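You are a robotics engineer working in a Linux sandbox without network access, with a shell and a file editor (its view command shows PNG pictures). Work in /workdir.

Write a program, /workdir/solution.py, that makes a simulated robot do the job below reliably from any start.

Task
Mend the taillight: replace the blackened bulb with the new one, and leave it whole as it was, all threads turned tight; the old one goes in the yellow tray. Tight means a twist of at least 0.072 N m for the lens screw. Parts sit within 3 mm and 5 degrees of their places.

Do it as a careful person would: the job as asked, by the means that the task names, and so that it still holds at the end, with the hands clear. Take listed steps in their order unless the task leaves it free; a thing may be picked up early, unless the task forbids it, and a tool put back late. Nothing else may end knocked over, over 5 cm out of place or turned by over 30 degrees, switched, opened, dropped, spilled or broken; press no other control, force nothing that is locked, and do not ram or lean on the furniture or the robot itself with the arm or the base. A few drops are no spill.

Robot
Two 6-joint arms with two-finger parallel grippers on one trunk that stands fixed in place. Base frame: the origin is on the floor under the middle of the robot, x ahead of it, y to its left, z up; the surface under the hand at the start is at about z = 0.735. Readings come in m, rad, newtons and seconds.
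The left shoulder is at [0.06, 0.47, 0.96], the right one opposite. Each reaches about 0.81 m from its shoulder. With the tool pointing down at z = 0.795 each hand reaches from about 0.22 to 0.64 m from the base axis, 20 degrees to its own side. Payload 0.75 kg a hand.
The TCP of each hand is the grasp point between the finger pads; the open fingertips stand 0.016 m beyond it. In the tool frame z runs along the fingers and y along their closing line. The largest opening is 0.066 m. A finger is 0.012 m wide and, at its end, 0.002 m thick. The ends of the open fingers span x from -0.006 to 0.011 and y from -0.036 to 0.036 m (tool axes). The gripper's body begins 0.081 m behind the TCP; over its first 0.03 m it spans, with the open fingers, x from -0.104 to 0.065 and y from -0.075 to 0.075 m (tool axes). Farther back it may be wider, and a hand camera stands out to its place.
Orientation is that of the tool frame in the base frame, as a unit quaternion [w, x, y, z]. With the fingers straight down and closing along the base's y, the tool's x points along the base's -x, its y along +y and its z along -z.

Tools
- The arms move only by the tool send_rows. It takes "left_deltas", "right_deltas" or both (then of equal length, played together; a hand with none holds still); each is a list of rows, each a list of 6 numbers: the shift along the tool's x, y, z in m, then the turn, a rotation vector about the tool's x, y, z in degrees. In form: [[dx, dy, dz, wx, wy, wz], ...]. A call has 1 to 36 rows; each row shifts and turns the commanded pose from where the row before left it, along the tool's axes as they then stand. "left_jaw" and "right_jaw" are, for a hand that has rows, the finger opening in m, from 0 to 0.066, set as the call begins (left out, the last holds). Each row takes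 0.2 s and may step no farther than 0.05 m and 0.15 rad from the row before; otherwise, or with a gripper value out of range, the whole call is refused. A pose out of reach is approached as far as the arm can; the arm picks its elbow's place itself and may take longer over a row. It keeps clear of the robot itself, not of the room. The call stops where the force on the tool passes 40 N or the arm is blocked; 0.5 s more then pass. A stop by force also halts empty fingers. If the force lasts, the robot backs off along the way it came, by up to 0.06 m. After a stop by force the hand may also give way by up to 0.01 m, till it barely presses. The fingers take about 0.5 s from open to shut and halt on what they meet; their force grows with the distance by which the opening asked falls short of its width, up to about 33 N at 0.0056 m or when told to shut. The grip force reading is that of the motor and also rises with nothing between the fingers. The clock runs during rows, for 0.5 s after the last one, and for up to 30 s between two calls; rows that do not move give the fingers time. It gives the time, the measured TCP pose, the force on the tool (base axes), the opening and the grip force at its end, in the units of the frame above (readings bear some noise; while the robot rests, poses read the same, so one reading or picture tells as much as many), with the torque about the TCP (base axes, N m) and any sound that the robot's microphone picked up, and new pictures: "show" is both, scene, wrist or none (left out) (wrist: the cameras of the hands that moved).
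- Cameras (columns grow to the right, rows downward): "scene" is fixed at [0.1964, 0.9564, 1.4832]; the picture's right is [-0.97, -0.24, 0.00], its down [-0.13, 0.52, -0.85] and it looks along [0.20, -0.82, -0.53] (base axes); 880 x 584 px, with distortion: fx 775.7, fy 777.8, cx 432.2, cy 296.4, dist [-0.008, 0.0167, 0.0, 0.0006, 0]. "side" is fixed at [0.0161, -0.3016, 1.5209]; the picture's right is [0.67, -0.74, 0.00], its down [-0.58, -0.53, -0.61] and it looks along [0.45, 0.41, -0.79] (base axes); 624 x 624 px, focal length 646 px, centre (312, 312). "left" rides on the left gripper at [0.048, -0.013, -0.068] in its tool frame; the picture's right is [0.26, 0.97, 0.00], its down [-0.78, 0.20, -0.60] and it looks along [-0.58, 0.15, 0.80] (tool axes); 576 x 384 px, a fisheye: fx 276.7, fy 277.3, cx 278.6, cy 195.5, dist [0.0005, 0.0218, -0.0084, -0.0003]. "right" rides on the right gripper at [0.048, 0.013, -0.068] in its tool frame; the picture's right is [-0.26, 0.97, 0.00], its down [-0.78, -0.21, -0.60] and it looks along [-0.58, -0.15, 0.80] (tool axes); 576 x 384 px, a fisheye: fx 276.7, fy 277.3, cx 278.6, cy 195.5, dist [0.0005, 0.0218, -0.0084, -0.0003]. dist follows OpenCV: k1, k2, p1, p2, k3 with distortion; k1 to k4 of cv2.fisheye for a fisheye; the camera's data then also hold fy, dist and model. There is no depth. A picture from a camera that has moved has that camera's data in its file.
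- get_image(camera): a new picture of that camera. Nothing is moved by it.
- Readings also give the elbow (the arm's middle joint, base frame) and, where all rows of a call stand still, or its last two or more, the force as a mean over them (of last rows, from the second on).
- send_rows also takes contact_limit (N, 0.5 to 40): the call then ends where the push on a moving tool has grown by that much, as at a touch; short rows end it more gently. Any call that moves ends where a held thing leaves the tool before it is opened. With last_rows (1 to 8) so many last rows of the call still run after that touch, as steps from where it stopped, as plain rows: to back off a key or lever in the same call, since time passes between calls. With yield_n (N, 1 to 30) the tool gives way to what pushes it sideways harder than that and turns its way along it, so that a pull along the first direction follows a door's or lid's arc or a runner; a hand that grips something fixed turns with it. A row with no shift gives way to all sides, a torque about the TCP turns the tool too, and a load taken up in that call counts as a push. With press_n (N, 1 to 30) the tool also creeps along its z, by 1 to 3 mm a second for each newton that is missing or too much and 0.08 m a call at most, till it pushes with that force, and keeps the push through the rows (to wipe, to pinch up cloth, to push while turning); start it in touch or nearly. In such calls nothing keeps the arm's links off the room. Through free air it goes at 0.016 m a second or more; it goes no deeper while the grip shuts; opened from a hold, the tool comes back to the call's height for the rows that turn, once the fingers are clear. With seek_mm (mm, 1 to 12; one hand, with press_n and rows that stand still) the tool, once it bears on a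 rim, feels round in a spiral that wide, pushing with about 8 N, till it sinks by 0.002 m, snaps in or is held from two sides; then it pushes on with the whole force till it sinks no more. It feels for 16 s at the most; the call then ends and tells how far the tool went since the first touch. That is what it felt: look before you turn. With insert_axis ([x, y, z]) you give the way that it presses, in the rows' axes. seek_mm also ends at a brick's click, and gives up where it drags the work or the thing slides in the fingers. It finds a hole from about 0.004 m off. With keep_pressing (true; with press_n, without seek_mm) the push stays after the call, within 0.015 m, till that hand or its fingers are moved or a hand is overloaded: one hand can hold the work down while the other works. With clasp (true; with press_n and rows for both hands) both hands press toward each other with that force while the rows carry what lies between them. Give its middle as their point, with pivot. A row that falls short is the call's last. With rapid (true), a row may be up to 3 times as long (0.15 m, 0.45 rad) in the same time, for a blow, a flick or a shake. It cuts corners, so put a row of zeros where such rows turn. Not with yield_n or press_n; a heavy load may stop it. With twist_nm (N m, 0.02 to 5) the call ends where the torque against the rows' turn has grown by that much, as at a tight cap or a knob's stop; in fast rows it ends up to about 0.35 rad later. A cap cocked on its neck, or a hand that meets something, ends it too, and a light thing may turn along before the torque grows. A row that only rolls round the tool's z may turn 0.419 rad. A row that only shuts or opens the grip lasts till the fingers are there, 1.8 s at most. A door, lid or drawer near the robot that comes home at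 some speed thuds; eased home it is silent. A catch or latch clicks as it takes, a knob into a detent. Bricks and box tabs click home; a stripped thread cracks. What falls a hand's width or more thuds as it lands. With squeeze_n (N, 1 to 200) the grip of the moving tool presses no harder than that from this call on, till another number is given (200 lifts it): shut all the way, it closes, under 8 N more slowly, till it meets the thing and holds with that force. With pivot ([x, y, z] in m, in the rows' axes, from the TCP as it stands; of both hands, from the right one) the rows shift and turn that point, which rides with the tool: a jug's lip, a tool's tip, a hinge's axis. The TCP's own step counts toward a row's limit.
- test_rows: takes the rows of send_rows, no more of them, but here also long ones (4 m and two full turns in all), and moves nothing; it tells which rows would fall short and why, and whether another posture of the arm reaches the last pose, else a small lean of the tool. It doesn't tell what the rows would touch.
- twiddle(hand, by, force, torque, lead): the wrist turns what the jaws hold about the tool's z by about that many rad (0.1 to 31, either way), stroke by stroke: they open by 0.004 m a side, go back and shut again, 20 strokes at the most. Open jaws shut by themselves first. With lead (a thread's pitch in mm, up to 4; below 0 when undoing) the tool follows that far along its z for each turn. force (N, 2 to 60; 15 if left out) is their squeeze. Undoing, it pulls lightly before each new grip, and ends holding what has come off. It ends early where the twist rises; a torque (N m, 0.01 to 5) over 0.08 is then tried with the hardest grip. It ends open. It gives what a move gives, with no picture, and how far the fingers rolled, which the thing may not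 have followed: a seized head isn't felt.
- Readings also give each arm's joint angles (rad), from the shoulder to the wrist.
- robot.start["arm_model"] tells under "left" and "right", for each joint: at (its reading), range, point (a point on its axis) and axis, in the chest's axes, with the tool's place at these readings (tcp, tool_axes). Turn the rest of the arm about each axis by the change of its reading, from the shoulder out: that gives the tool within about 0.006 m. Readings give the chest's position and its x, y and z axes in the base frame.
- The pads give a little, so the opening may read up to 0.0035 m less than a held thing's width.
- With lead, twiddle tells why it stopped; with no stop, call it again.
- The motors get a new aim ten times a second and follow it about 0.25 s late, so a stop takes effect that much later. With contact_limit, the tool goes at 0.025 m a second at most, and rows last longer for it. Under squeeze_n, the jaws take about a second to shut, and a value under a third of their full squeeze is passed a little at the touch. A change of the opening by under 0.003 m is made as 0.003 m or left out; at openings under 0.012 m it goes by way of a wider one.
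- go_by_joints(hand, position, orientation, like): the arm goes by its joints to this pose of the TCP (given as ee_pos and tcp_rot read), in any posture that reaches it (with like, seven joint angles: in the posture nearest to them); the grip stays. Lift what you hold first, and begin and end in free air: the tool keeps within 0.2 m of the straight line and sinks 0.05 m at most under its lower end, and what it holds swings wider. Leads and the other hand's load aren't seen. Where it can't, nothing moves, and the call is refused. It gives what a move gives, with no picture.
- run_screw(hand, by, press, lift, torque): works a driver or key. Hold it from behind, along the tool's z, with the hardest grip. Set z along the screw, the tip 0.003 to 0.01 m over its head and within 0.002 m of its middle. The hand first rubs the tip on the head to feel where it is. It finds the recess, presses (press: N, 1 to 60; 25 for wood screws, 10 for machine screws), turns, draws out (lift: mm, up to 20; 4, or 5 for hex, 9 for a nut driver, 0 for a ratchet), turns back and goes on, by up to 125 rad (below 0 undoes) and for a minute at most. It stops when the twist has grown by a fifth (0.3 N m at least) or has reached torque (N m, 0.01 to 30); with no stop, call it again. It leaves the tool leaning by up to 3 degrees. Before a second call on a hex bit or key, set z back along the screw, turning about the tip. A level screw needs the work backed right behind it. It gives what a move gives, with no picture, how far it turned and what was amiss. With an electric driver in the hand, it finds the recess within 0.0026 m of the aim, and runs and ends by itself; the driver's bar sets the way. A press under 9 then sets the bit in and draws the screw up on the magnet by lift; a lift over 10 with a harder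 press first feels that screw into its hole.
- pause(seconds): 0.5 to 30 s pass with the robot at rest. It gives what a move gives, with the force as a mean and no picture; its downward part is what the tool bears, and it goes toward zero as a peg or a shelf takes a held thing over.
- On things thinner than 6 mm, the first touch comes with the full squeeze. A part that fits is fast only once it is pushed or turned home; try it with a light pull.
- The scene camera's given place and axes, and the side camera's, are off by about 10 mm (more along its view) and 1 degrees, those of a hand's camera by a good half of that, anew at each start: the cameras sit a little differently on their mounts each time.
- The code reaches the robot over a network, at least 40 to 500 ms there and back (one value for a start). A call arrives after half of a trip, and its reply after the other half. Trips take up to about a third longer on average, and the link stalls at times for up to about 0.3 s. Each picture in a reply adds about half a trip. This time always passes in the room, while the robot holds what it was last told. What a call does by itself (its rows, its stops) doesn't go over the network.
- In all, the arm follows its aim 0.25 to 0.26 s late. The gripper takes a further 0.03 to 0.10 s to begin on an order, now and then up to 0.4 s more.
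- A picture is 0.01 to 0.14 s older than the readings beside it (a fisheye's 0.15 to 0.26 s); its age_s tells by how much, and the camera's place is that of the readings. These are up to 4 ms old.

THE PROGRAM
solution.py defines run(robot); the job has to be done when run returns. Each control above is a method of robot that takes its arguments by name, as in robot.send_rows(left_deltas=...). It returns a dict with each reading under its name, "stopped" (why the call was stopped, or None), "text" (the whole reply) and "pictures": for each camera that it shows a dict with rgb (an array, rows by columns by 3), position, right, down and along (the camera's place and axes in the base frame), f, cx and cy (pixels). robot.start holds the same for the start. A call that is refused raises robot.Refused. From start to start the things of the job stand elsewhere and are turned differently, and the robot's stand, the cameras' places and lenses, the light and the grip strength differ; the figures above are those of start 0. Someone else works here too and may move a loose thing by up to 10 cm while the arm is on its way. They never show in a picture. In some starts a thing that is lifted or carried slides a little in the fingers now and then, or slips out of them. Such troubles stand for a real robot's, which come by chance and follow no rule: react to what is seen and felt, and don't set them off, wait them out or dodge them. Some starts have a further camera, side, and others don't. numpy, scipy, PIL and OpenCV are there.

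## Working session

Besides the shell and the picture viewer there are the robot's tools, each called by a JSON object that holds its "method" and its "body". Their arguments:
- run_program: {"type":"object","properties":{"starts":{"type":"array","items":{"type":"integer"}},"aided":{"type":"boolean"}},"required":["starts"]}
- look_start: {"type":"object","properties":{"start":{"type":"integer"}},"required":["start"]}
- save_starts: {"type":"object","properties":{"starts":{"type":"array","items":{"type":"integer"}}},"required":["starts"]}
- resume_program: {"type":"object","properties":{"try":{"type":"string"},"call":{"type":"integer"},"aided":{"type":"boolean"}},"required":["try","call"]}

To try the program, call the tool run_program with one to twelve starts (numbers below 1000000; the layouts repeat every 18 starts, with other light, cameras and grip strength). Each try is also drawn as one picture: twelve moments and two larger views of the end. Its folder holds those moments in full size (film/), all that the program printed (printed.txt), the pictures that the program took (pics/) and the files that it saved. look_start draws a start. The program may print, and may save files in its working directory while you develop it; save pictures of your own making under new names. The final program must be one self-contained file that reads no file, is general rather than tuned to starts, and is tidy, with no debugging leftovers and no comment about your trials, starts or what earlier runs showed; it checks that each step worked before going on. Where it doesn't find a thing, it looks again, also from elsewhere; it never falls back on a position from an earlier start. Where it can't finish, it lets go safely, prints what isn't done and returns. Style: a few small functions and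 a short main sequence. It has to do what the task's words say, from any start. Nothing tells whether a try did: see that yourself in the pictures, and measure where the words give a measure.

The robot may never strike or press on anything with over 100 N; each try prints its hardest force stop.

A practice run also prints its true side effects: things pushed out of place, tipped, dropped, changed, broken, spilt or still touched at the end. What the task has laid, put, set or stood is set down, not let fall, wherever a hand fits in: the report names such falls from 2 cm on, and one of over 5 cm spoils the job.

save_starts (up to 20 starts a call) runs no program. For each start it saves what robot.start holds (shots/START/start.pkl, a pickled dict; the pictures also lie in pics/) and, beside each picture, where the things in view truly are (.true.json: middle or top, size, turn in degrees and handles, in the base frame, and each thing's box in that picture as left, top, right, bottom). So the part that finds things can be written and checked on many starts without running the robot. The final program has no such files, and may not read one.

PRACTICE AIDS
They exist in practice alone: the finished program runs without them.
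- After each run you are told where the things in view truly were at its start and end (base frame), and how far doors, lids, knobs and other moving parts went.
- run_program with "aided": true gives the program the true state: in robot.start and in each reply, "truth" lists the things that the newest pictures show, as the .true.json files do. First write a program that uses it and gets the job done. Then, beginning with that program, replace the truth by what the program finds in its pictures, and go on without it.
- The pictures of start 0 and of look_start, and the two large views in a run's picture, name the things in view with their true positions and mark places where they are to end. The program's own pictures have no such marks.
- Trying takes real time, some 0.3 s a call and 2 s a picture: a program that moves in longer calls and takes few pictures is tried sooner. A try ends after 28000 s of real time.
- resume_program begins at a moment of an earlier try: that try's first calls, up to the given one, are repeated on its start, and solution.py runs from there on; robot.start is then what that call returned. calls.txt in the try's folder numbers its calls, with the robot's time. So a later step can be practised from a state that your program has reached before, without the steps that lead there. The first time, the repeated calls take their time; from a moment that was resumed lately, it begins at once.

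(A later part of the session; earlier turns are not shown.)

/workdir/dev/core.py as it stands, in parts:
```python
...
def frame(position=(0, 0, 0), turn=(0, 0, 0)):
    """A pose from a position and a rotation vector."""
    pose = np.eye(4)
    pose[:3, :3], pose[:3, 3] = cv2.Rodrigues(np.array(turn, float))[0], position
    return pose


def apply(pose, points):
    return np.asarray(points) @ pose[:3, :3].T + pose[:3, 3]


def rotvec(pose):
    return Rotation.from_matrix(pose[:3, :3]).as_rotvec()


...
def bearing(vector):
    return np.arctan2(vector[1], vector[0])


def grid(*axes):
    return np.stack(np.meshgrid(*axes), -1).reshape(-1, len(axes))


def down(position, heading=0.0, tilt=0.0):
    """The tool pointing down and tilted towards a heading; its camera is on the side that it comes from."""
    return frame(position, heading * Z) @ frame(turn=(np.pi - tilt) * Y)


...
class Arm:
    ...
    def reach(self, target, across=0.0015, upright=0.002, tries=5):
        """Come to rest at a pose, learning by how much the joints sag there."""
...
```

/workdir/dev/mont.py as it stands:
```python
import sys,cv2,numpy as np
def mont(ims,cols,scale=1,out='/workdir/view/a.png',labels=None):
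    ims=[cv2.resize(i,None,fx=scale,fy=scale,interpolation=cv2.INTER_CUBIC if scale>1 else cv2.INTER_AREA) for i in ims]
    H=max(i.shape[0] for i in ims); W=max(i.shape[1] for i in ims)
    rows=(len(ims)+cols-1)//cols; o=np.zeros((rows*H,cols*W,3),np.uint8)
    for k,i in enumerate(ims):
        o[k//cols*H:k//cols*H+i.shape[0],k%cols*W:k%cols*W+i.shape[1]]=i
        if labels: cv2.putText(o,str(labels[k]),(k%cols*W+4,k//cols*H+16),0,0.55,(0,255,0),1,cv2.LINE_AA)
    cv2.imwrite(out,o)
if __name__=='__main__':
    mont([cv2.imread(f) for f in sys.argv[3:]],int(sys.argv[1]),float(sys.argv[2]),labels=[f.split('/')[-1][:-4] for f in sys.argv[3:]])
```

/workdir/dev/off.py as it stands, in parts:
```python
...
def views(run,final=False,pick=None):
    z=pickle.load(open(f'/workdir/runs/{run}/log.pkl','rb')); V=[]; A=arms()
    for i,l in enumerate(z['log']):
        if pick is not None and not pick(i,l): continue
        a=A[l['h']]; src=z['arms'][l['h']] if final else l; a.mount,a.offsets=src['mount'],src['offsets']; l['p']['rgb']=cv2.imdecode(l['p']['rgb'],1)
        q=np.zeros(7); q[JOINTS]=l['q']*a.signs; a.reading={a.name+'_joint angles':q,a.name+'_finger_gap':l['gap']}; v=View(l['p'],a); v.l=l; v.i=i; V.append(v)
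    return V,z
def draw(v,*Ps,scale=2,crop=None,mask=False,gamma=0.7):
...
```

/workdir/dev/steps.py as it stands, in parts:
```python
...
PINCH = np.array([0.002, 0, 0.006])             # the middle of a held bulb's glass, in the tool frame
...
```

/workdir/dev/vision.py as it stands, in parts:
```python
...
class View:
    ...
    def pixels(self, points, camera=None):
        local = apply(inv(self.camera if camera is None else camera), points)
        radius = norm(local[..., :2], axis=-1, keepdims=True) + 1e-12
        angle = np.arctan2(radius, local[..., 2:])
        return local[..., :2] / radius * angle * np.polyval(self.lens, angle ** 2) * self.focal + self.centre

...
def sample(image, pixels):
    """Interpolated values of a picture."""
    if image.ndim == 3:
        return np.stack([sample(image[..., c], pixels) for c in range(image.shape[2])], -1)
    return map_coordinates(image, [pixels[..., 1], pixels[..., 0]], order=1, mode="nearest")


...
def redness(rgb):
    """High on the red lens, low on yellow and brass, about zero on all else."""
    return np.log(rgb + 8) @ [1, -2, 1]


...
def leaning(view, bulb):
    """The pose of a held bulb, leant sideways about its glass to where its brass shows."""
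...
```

```bash
cd /workdir/dev
cat > q7.py <<'E'
from off import *
def held_bulb(view, bulb):
    """The pose of a held bulb, slid along its axis and leant sideways to where its brass shows."""
    bulb = bulb @ frame(turn=bearing(apply(inv(bulb), view.camera[:3, 3])) * Z)
    plane = grid([0], np.arange(-0.01, 0.0101, 0.0005), np.arange(0.01, 0.0311, 0.001))
    radius = np.interp(plane[:, 2], [0.0125, 0.0135, 0.0195, 0.0205, 0.027, 0.029], [-0.001, 0.0072, 0.0072, 0.005, 0.005, -0.001])
    inside, brass = np.clip((radius - np.abs(plane[:, 1])) / 0.0005, -1, 1), np.clip(-redness(view.rgb) / 0.1 - 2, -1, 1)
    poses = [bulb @ frame(slide * Z, lean * X) for slide, lean in grid(np.arange(-0.006, 0.0061, 0.0005), np.arange(-0.3, 0.301, 0.01))]
    sc=[inside @ sample(brass, view.pixels(apply(pose, plane)))/len(plane) for pose in poses]; b=poses[np.argmax(sc)]; d=inv(bulb)@b
    return b,'slide %.1f lean %.1f score %.2f'%(d[2,3]*1e3,np.degrees(rotvec(d)[0]),max(sc)),plane[np.abs(inside)<0.6]
ims=[]; old=[]
for run in ['051_start%d'%s for s in(108,100,103,109)]+['052_start%d'%s for s in(105,103,115,110)]:
    V,z=views(run,pick=lambda i,l:l['tag'][0]=='fit_bulb' or 'lies_in_tray' in l['tag'])
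    W=[v for v in V if v.l['tag'][0]=='fit_bulb']
    for v in W[:1 if run<'052' else 4]:
        b,txt,P=held_bulb(v,down(apply(v.tool,PINCH))); print(run,round(v.l['t']),txt,'edge est %.1f'%np.degrees(np.arccos(-leaning(v,down(apply(v.tool,PINCH)))[2,2])))
        if v is W[0]: ims.append(draw(v,apply(b,P),scale=3,crop=(apply(b,0.01*Z),(300,400))))
    v=V[0]; t=[x for x in v.l['truth'] if 'blackened' in x['name']]
    old.append(draw(v,scale=3,crop=(np.array(t[0]['centre']),(300,400))))
mont(ims+old,8,0.8)
E
time python3 q7.py
```

```text
051_start108 871 slide 1.0 lean -0.6 score 0.82 edge est 0.6
051_start100 850 slide 1.0 lean -1.1 score 0.71 edge est 0.3
051_start103 812 slide 1.0 lean 9.7 score 0.88 edge est 9.5
051_start109 772 slide -0.5 lean -1.7 score 0.84 edge est 1.7
052_start105 965 slide 1.5 lean 0.6 score 0.70 edge est 1.4
052_start105 968 slide 1.5 lean -0.6 score 0.69 edge est 0.0
052_start105 1388 slide 3.0 lean -10.9 score 0.86 edge est 10.0
052_start105 1393 slide 3.0 lean 1.7 score 0.86 edge est 1.7
052_start103 865 slide 1.5 lean -4.0 score 0.87 edge est 3.7
052_start103 869 slide 1.5 lean 0.0 score 0.87 edge est 0.3
052_start103 1306 slide 0.5 lean 5.7 score 0.88 edge est 5.4
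052_start103 1309 slide 0.5 lean 0.0 score 0.87 edge est 0.0
052_start115 956 slide 6.0 lean 8.6 score 0.87 edge est 11.7
052_start115 967 slide 6.0 lean -1.1 score 0.87 edge est 5.4
052_start115 1411 slide 4.5 lean -2.9 score 0.71 edge est 0.9
052_start115 1417 slide 4.5 lean -4.6 score 0.71 edge est 2.3
052_start110 890 slide 0.0 lean 8.6 score 0.75 edge est 8.6
052_start110 895 slide 0.0 lean 0.0 score 0.83 edge est 0.3
real	0m7.423s
user	0m6.186s
sys	0m0.638s
```

View /workdir/view/a.png

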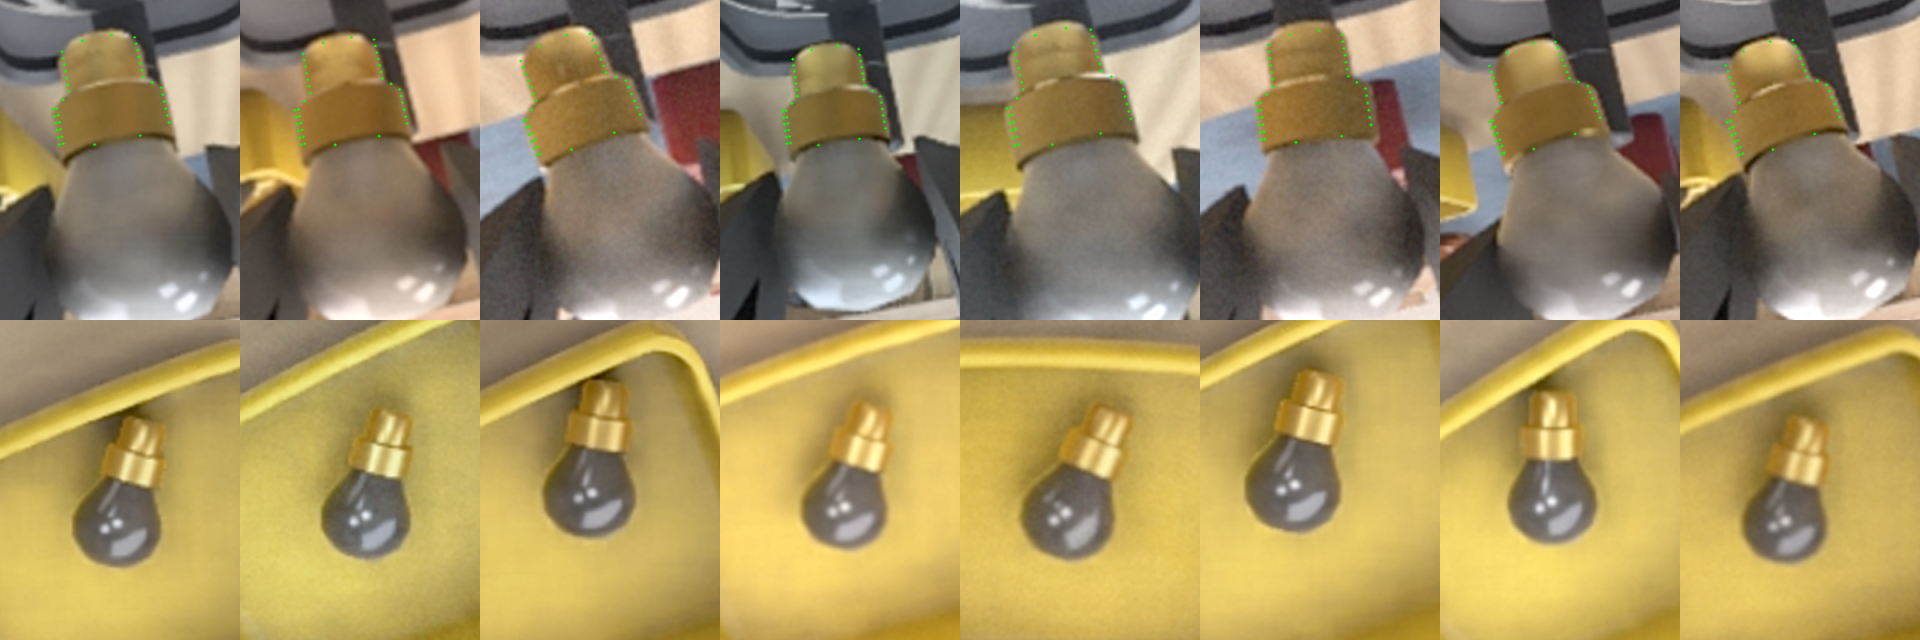

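```bash
cd /workdir; ls dev; wc -l dev/*.py
```

```text
C4.pkl
a1.py
a2.py
a3.py
a4.py
a5.py
b1.py
b2.py
b3.py
body.pkl
c1.py
c2.py
c3.py
c4.py
c5.py
c6.py
c7.py
core.py
core_old.py
core_v1.py
dbg.py
e1.py
e10.py
e11.py
e12.py
e13.py
e14.py
e15.py
e16.py
e17.py
e18.py
e2.py
e3.py
e4.py
e5.py
e6.py
e7.py
e8.py
e9.py
fing.pkl
fing.py
grip.txt
h.py
j1.py
j2.py
j3.py
k1.py
k2.py
k3.py
k4.py
kin.py
lens.pkl
lens.py
lib0.py
lib1.py
lib2.py
lib3.py
mk.sh
mock.py
mont.py
off.py
plan.py
q1.py
q2.py
q3.py
q4.py
q5.py
q6.py
q7.py
state.pkl
state2.pkl
state3.pkl
steps.py
steps_v1.py
steps_v2.py
steps_v3.py
t1.py
t10.py
t11.py
t12.py
t13.py
t2.py
t3.py
t4.py
t5.py
t6.py
t7.py
t8.py
t9.py
v1.py
v2.py
vis0.py
vision.py
vision_old.py
vision_v1.py
     8 dev/a1.py
    12 dev/a2.py
    16 dev/a3.py
    12 dev/a4.py
    22 dev/a5.py
    12 dev/b1.py
    30 dev/b2.py
    30 dev/b3.py
    15 dev/c1.py
    15 dev/c2.py
    11 dev/c3.py
    10 dev/c4.py
    15 dev/c5.py
     5 dev/c6.py
    12 dev/c7.py
   212 dev/core.py
   206 dev/core_old.py
   194 dev/core_v1.py
    67 dev/dbg.py
    18 dev/e1.py
    12 dev/e10.py
    10 dev/e11.py
    13 dev/e12.py
    11 dev/e13.py
    12 dev/e14.py
    16 dev/e15.py
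     4 dev/e16.py
     8 dev/e17.py
    13 dev/e18.py
    17 dev/e2.py
    16 dev/e3.py
    13 dev/e4.py
    19 dev/e5.py
    18 dev/e6.py
    15 dev/e7.py
    17 dev/e8.py
    15 dev/e9.py
    66 dev/fing.py
     9 dev/h.py
    27 dev/j1.py
    17 dev/j2.py
    19 dev/j3.py
    20 dev/k1.py
    16 dev/k2.py
    10 dev/k3.py
     7 dev/k4.py
    23 dev/kin.py
    65 dev/lens.py
    36 dev/lib0.py
   110 dev/lib1.py
    29 dev/lib2.py
    52 dev/lib3.py
    74 dev/mock.py
    11 dev/mont.py
    25 dev/off.py
    21 dev/plan.py
     9 dev/q1.py
    10 dev/q2.py
    10 dev/q3.py
    22 dev/q4.py
     4 dev/q5.py
     8 dev/q6.py
    20 dev/q7.py
   743 dev/steps.py
   390 dev/steps_v1.py
   586 dev/steps_v2.py
   661 dev/steps_v3.py
    16 dev/t1.py
    20 dev/t10.py
    33 dev/t11.py
    30 dev/t12.py
    26 dev/t13.py
    23 dev/t2.py
    12 dev/t3.py
    15 dev/t4.py
    12 dev/t5.py
    12 dev/t6.py
    10 dev/t7.py
     8 dev/t8.py
    13 dev/t9.py
    13 dev/v1.py
     9 dev/v2.py
    39 dev/vis0.py
   351 dev/vision.py
   230 dev/vision_old.py
   324 dev/vision_v1.py
  5447 total
```

```bash
cd /workdir/dev; cat core.py
```

```text
"""Mend the taillight: lens off, old bulb into the tray, new bulb in, lens on, both screws tight."""
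import re
from contextlib import suppress
from itertools import chain, islice, product
from types import SimpleNamespace

import cv2
import numpy as np
from numpy.linalg import inv, norm
from scipy.ndimage import (binary_closing, binary_fill_holes, binary_opening, distance_transform_edt, gaussian_filter,
                           label, map_coordinates, maximum_filter, minimum_filter)
from scipy.optimize import least_squares
from scipy.spatial.transform import Rotation


class Trouble(Exception):
    """A step cannot be finished."""


# ---------------------------------------------------------------- geometry

X, Y, Z = np.eye(3)


def frame(position=(0, 0, 0), turn=(0, 0, 0)):
    """A pose from a position and a rotation vector."""
    pose = np.eye(4)
    pose[:3, :3], pose[:3, 3] = cv2.Rodrigues(np.array(turn, float))[0], position
    return pose


def apply(pose, points):
    return np.asarray(points) @ pose[:3, :3].T + pose[:3, 3]


def rotvec(pose):
    return Rotation.from_matrix(pose[:3, :3]).as_rotvec()


def unit(vector):
    return vector / (norm(vector, axis=-1, keepdims=True) + 1e-12)


def swing(start, end):
    """The least turn that takes one direction to another."""
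    return frame(turn=unit(np.cross(start, end)) * np.arccos(np.clip(start @ end, -1, 1)))


def bearing(vector):
    return np.arctan2(vector[1], vector[0])


def grid(*axes):
    return np.stack(np.meshgrid(*axes), -1).reshape(-1, len(axes))


def down(position, heading=0.0, tilt=0.0):
    """The tool pointing down and tilted towards a heading; its camera is on the side that it comes from."""
    return frame(position, heading * Z) @ frame(turn=(np.pi - tilt) * Y)


# ---------------------------------------------------------------- arms

JOINTS = [0, 1, 3, 4, 5, 6]
AXES = np.array([Z, Y, Y, Z, Y, Z])
LINKS = np.array([0 * Z, [0.0595, 0, 0.3], 0.3 * Z, 0 * Z, 0 * Z, 0.2 * Z])
LOWEST = np.array([-3.0, -1.7, 0.5, -2.4, 0.22, -2.95])          # clear of the stops and of the straight postures
HIGHEST = np.array([3.0, 1.2, 3.0, 2.4, 2.1, 2.95])
FRICTION = np.array([0.003, 0.013, 0.008, 0.004, 0.005, 0.004])   # rad by which a joint trails its aim
STIFFNESS = np.array([140, 160, 140, 30, 30, 10.0])               # N m / rad
TIP = 0.016                                                       # fingertips beyond the TCP
MOUNTS = {"left": frame([0.0475, -0.0127, -0.068], [-0.5436, -0.4177, 1.2641]),
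          "right": frame([0.0475, 0.0127, -0.068], [-0.4479, -0.5828, 1.7599])}


class Arm:
    """One arm and its camera. `aim` holds the commanded joint angles, `offsets` what their readings lack."""

    def __init__(self, robot, name):
        self.robot, self.name, self.reading = robot, name, robot.start
        model = robot.start["arm_model"][name]
        self.shoulder = np.add(model["point"][1], robot.start["chest position"])
        self.side = np.sign(self.shoulder[1])
        self.signs = np.where(AXES[:, 2], np.sign(model["axis"][0][2]), 1)
        self.mount, self.offsets, self.shut, self.heard = MOUNTS[name], np.zeros(6), False, []
        self.aim, self.sag = self.angles(), np.array([0, -0.019, -0.006, 0, 0, 0])

    def read(self, key):
        return np.array(self.reading[f"{self.name}_{key}"])

    def gap(self):
        return float(self.read("finger_gap"))

    def angles(self):
        return self.read("joint angles")[JOINTS] * self.signs

    def chain(self, joints):
        pose = frame(self.shoulder)
        for axis, link, angle in zip(AXES, LINKS, joints):
            pose = pose @ frame(turn=angle * axis) @ frame(link)
        return pose

    def pose(self, joints=None):
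        """Where the tool truly is at these joint readings, or now."""
        return self.chain((self.angles() if joints is None else joints) + self.offsets)

    def joints(self, target):
        """The joint readings at which the tool is at a pose."""
        wrist, upper, fore = apply(target, -LINKS[5]) - self.shoulder, norm(LINKS[1]), norm(LINKS[2])
        bend = np.arccos(np.clip((wrist @ wrist - upper ** 2 - fore ** 2) / (2 * upper * fore), -1, 1))
        lift = np.arctan2(norm(wrist[:2]), wrist[2]) - np.arctan2(fore * np.sin(bend), upper + fore * np.cos(bend))
        crank = np.arctan2(LINKS[1, 0], LINKS[1, 2])
        hand = inv(frame(turn=bearing(wrist) * Z) @ frame(turn=(lift + bend) * Y)) @ target
        turns = bearing(hand[:, 2]), np.arccos(np.clip(hand[2, 2], -1, 1)), bearing(hand[2, :2] * [-1, 1])
        return np.r_[bearing(wrist), lift - crank, bend + crank, turns] - self.offsets

    def margin(self, *targets):
        """By how many rad the joints keep inside their working range at all these poses."""
        joints = np.array([self.joints(target) for target in targets])
        return min((joints - LOWEST).min(), (HIGHEST - joints).min())

    def checked(self, target):
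        if self.margin(target) < -0.08:
            raise Trouble(f"the {self.name} arm cannot reach {target[:3, 3].round(3)}")
        return self.joints(target)

    def call(self, control, **arguments):
        try:
            self.reading = control(**arguments)
        except self.robot.Refused as refusal:
            raise Trouble(f"the {self.name} arm refused: {refusal}")
        self.heard += re.findall("heard: (.*)", self.reading["text"])
        if self.reading["stopped"]:
            self.aim = self.angles()
            raise Trouble(f"the {self.name} arm stopped: {self.reading['stopped']}")

    def send(self, path, jaw=None, **options):
        """Run through joint aims, a row each."""
        if jaw is not None:
            options[f"{self.name}_jaw"], self.shut = float(jaw), jaw == 0
        for first in range(0, len(path), 36):
            poses = [self.chain(joints) for joints in [self.aim, *path[first:first + 36]]]
            steps = [inv(a) @ b for a, b in zip(poses, poses[1:])]
            rows = [np.round(np.r_[step[:3, 3], np.degrees(rotvec(step))], 8).tolist() for step in steps]
            self.call(self.robot.send_rows, **{f"{self.name}_deltas": rows}, **options)
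            self.aim = path[first:first + 36][-1]

    def towards(self, goal, rate=0.1):
        """Joint aims from the present one to a goal, at so many rad a row."""
        change = np.abs(goal - self.aim)
        return list(np.linspace(self.aim, goal, int(max(change[:3].sum() * 1.6, change.sum()) / rate) + 2)[1:])

    def go(self, goal, rate=0.1):
        self.send(self.towards(goal, rate) + [goal])

    def roll_to(self, wrist, **options):
        self.send(self.towards(np.r_[self.aim[:5], wrist], 0.41), **options)

    def travel(self, target):
        """Go to a pose through free air, by the joints."""
        goal, like = self.checked(target) + self.sag, np.zeros(7)
        pose, like[JOINTS] = self.chain(goal), goal * self.signs
        turn = np.roll(Rotation.from_matrix(pose[:3, :3]).as_quat(), 1)
        self.call(self.robot.go_by_joints, hand=self.name, position=pose[:3, 3].tolist(), orientation=turn.tolist(),
                  like=like.tolist())
        self.aim = goal

    def meant(self):
        """The pose at which the aim leaves the tool in free air."""
        return self.pose(self.aim - self.sag)

    def move(self, target):
        """Go to a pose, the TCP on a straight line and each joint helped over its friction."""
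        start, goal, ends = self.aim - self.sag, self.checked(target), (self.meant()[:3, 3], target[:3, 3])
        count, path = int(max(norm(np.subtract(*ends)) / 0.02, np.abs(goal - start).sum() / 0.1)) + 2, []
        for joints, point in zip(np.linspace(start, goal, count)[1:], np.linspace(*ends, count)[1:]):
            pose = self.pose(joints)
            path.append(self.checked(frame(point - pose[:3, 3]) @ pose))
        pushed = path + self.sag + FRICTION * np.clip(np.diff([self.angles(), *path], axis=0) / 0.003, -1, 1)
        self.send([*self.towards(pushed[0]), *pushed[1:], pushed[-1], pushed[-1], goal + self.sag])

    def rise(self, height):
        self.move(frame(height * Z) @ self.meant())

    def reach(self, target, across=0.0015, upright=0.002, tries=5):
        """Come to rest at a pose, learning by how much the joints sag there."""
        for _ in range(tries):
            self.move(target)
            error, miss = self.pose()[:3, 3] - target[:3, 3], self.joints(target) - self.angles()
            if VERBOSE: print("   miss", (miss * 1e3).round(0), "err", (error * 1e3).round(1), "sag", (self.sag * 1e3).round(0))
            if norm(error[:2]) < across and abs(error[2]) < upright:
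                return
            self.sag = np.clip(self.sag + 0.5 * miss / max(1, norm(error) / 0.008), -0.05, 0.05)
        if norm(error) > 0.006:
            raise Trouble(f"the {self.name} hand does not get to {target[:3, 3].round(3)}")

    def loaded(self, force, aim):
        """The joint aims at which the tool, held where it is, pushes downward by so much more than at this aim."""
        sink = np.array([self.pose()[2, 3] - self.pose(self.angles() + 1e-4 * e)[2, 3] for e in np.eye(6)]) / 1e-4
        return aim + sink * force / STIFFNESS

    def press(self, force):
        self.go(self.loaded(force, self.aim), 0.03)

    def grip(self, opening, squeeze=200, rows=1):
        """Set the jaws and tell their gap."""
        self.send([self.aim] * rows, opening, squeeze_n=squeeze)
        return self.gap()

    def look(self):
        self.send([self.aim] * 2, show="wrist")
        return View(self.reading["pictures"][self.name], self)
```

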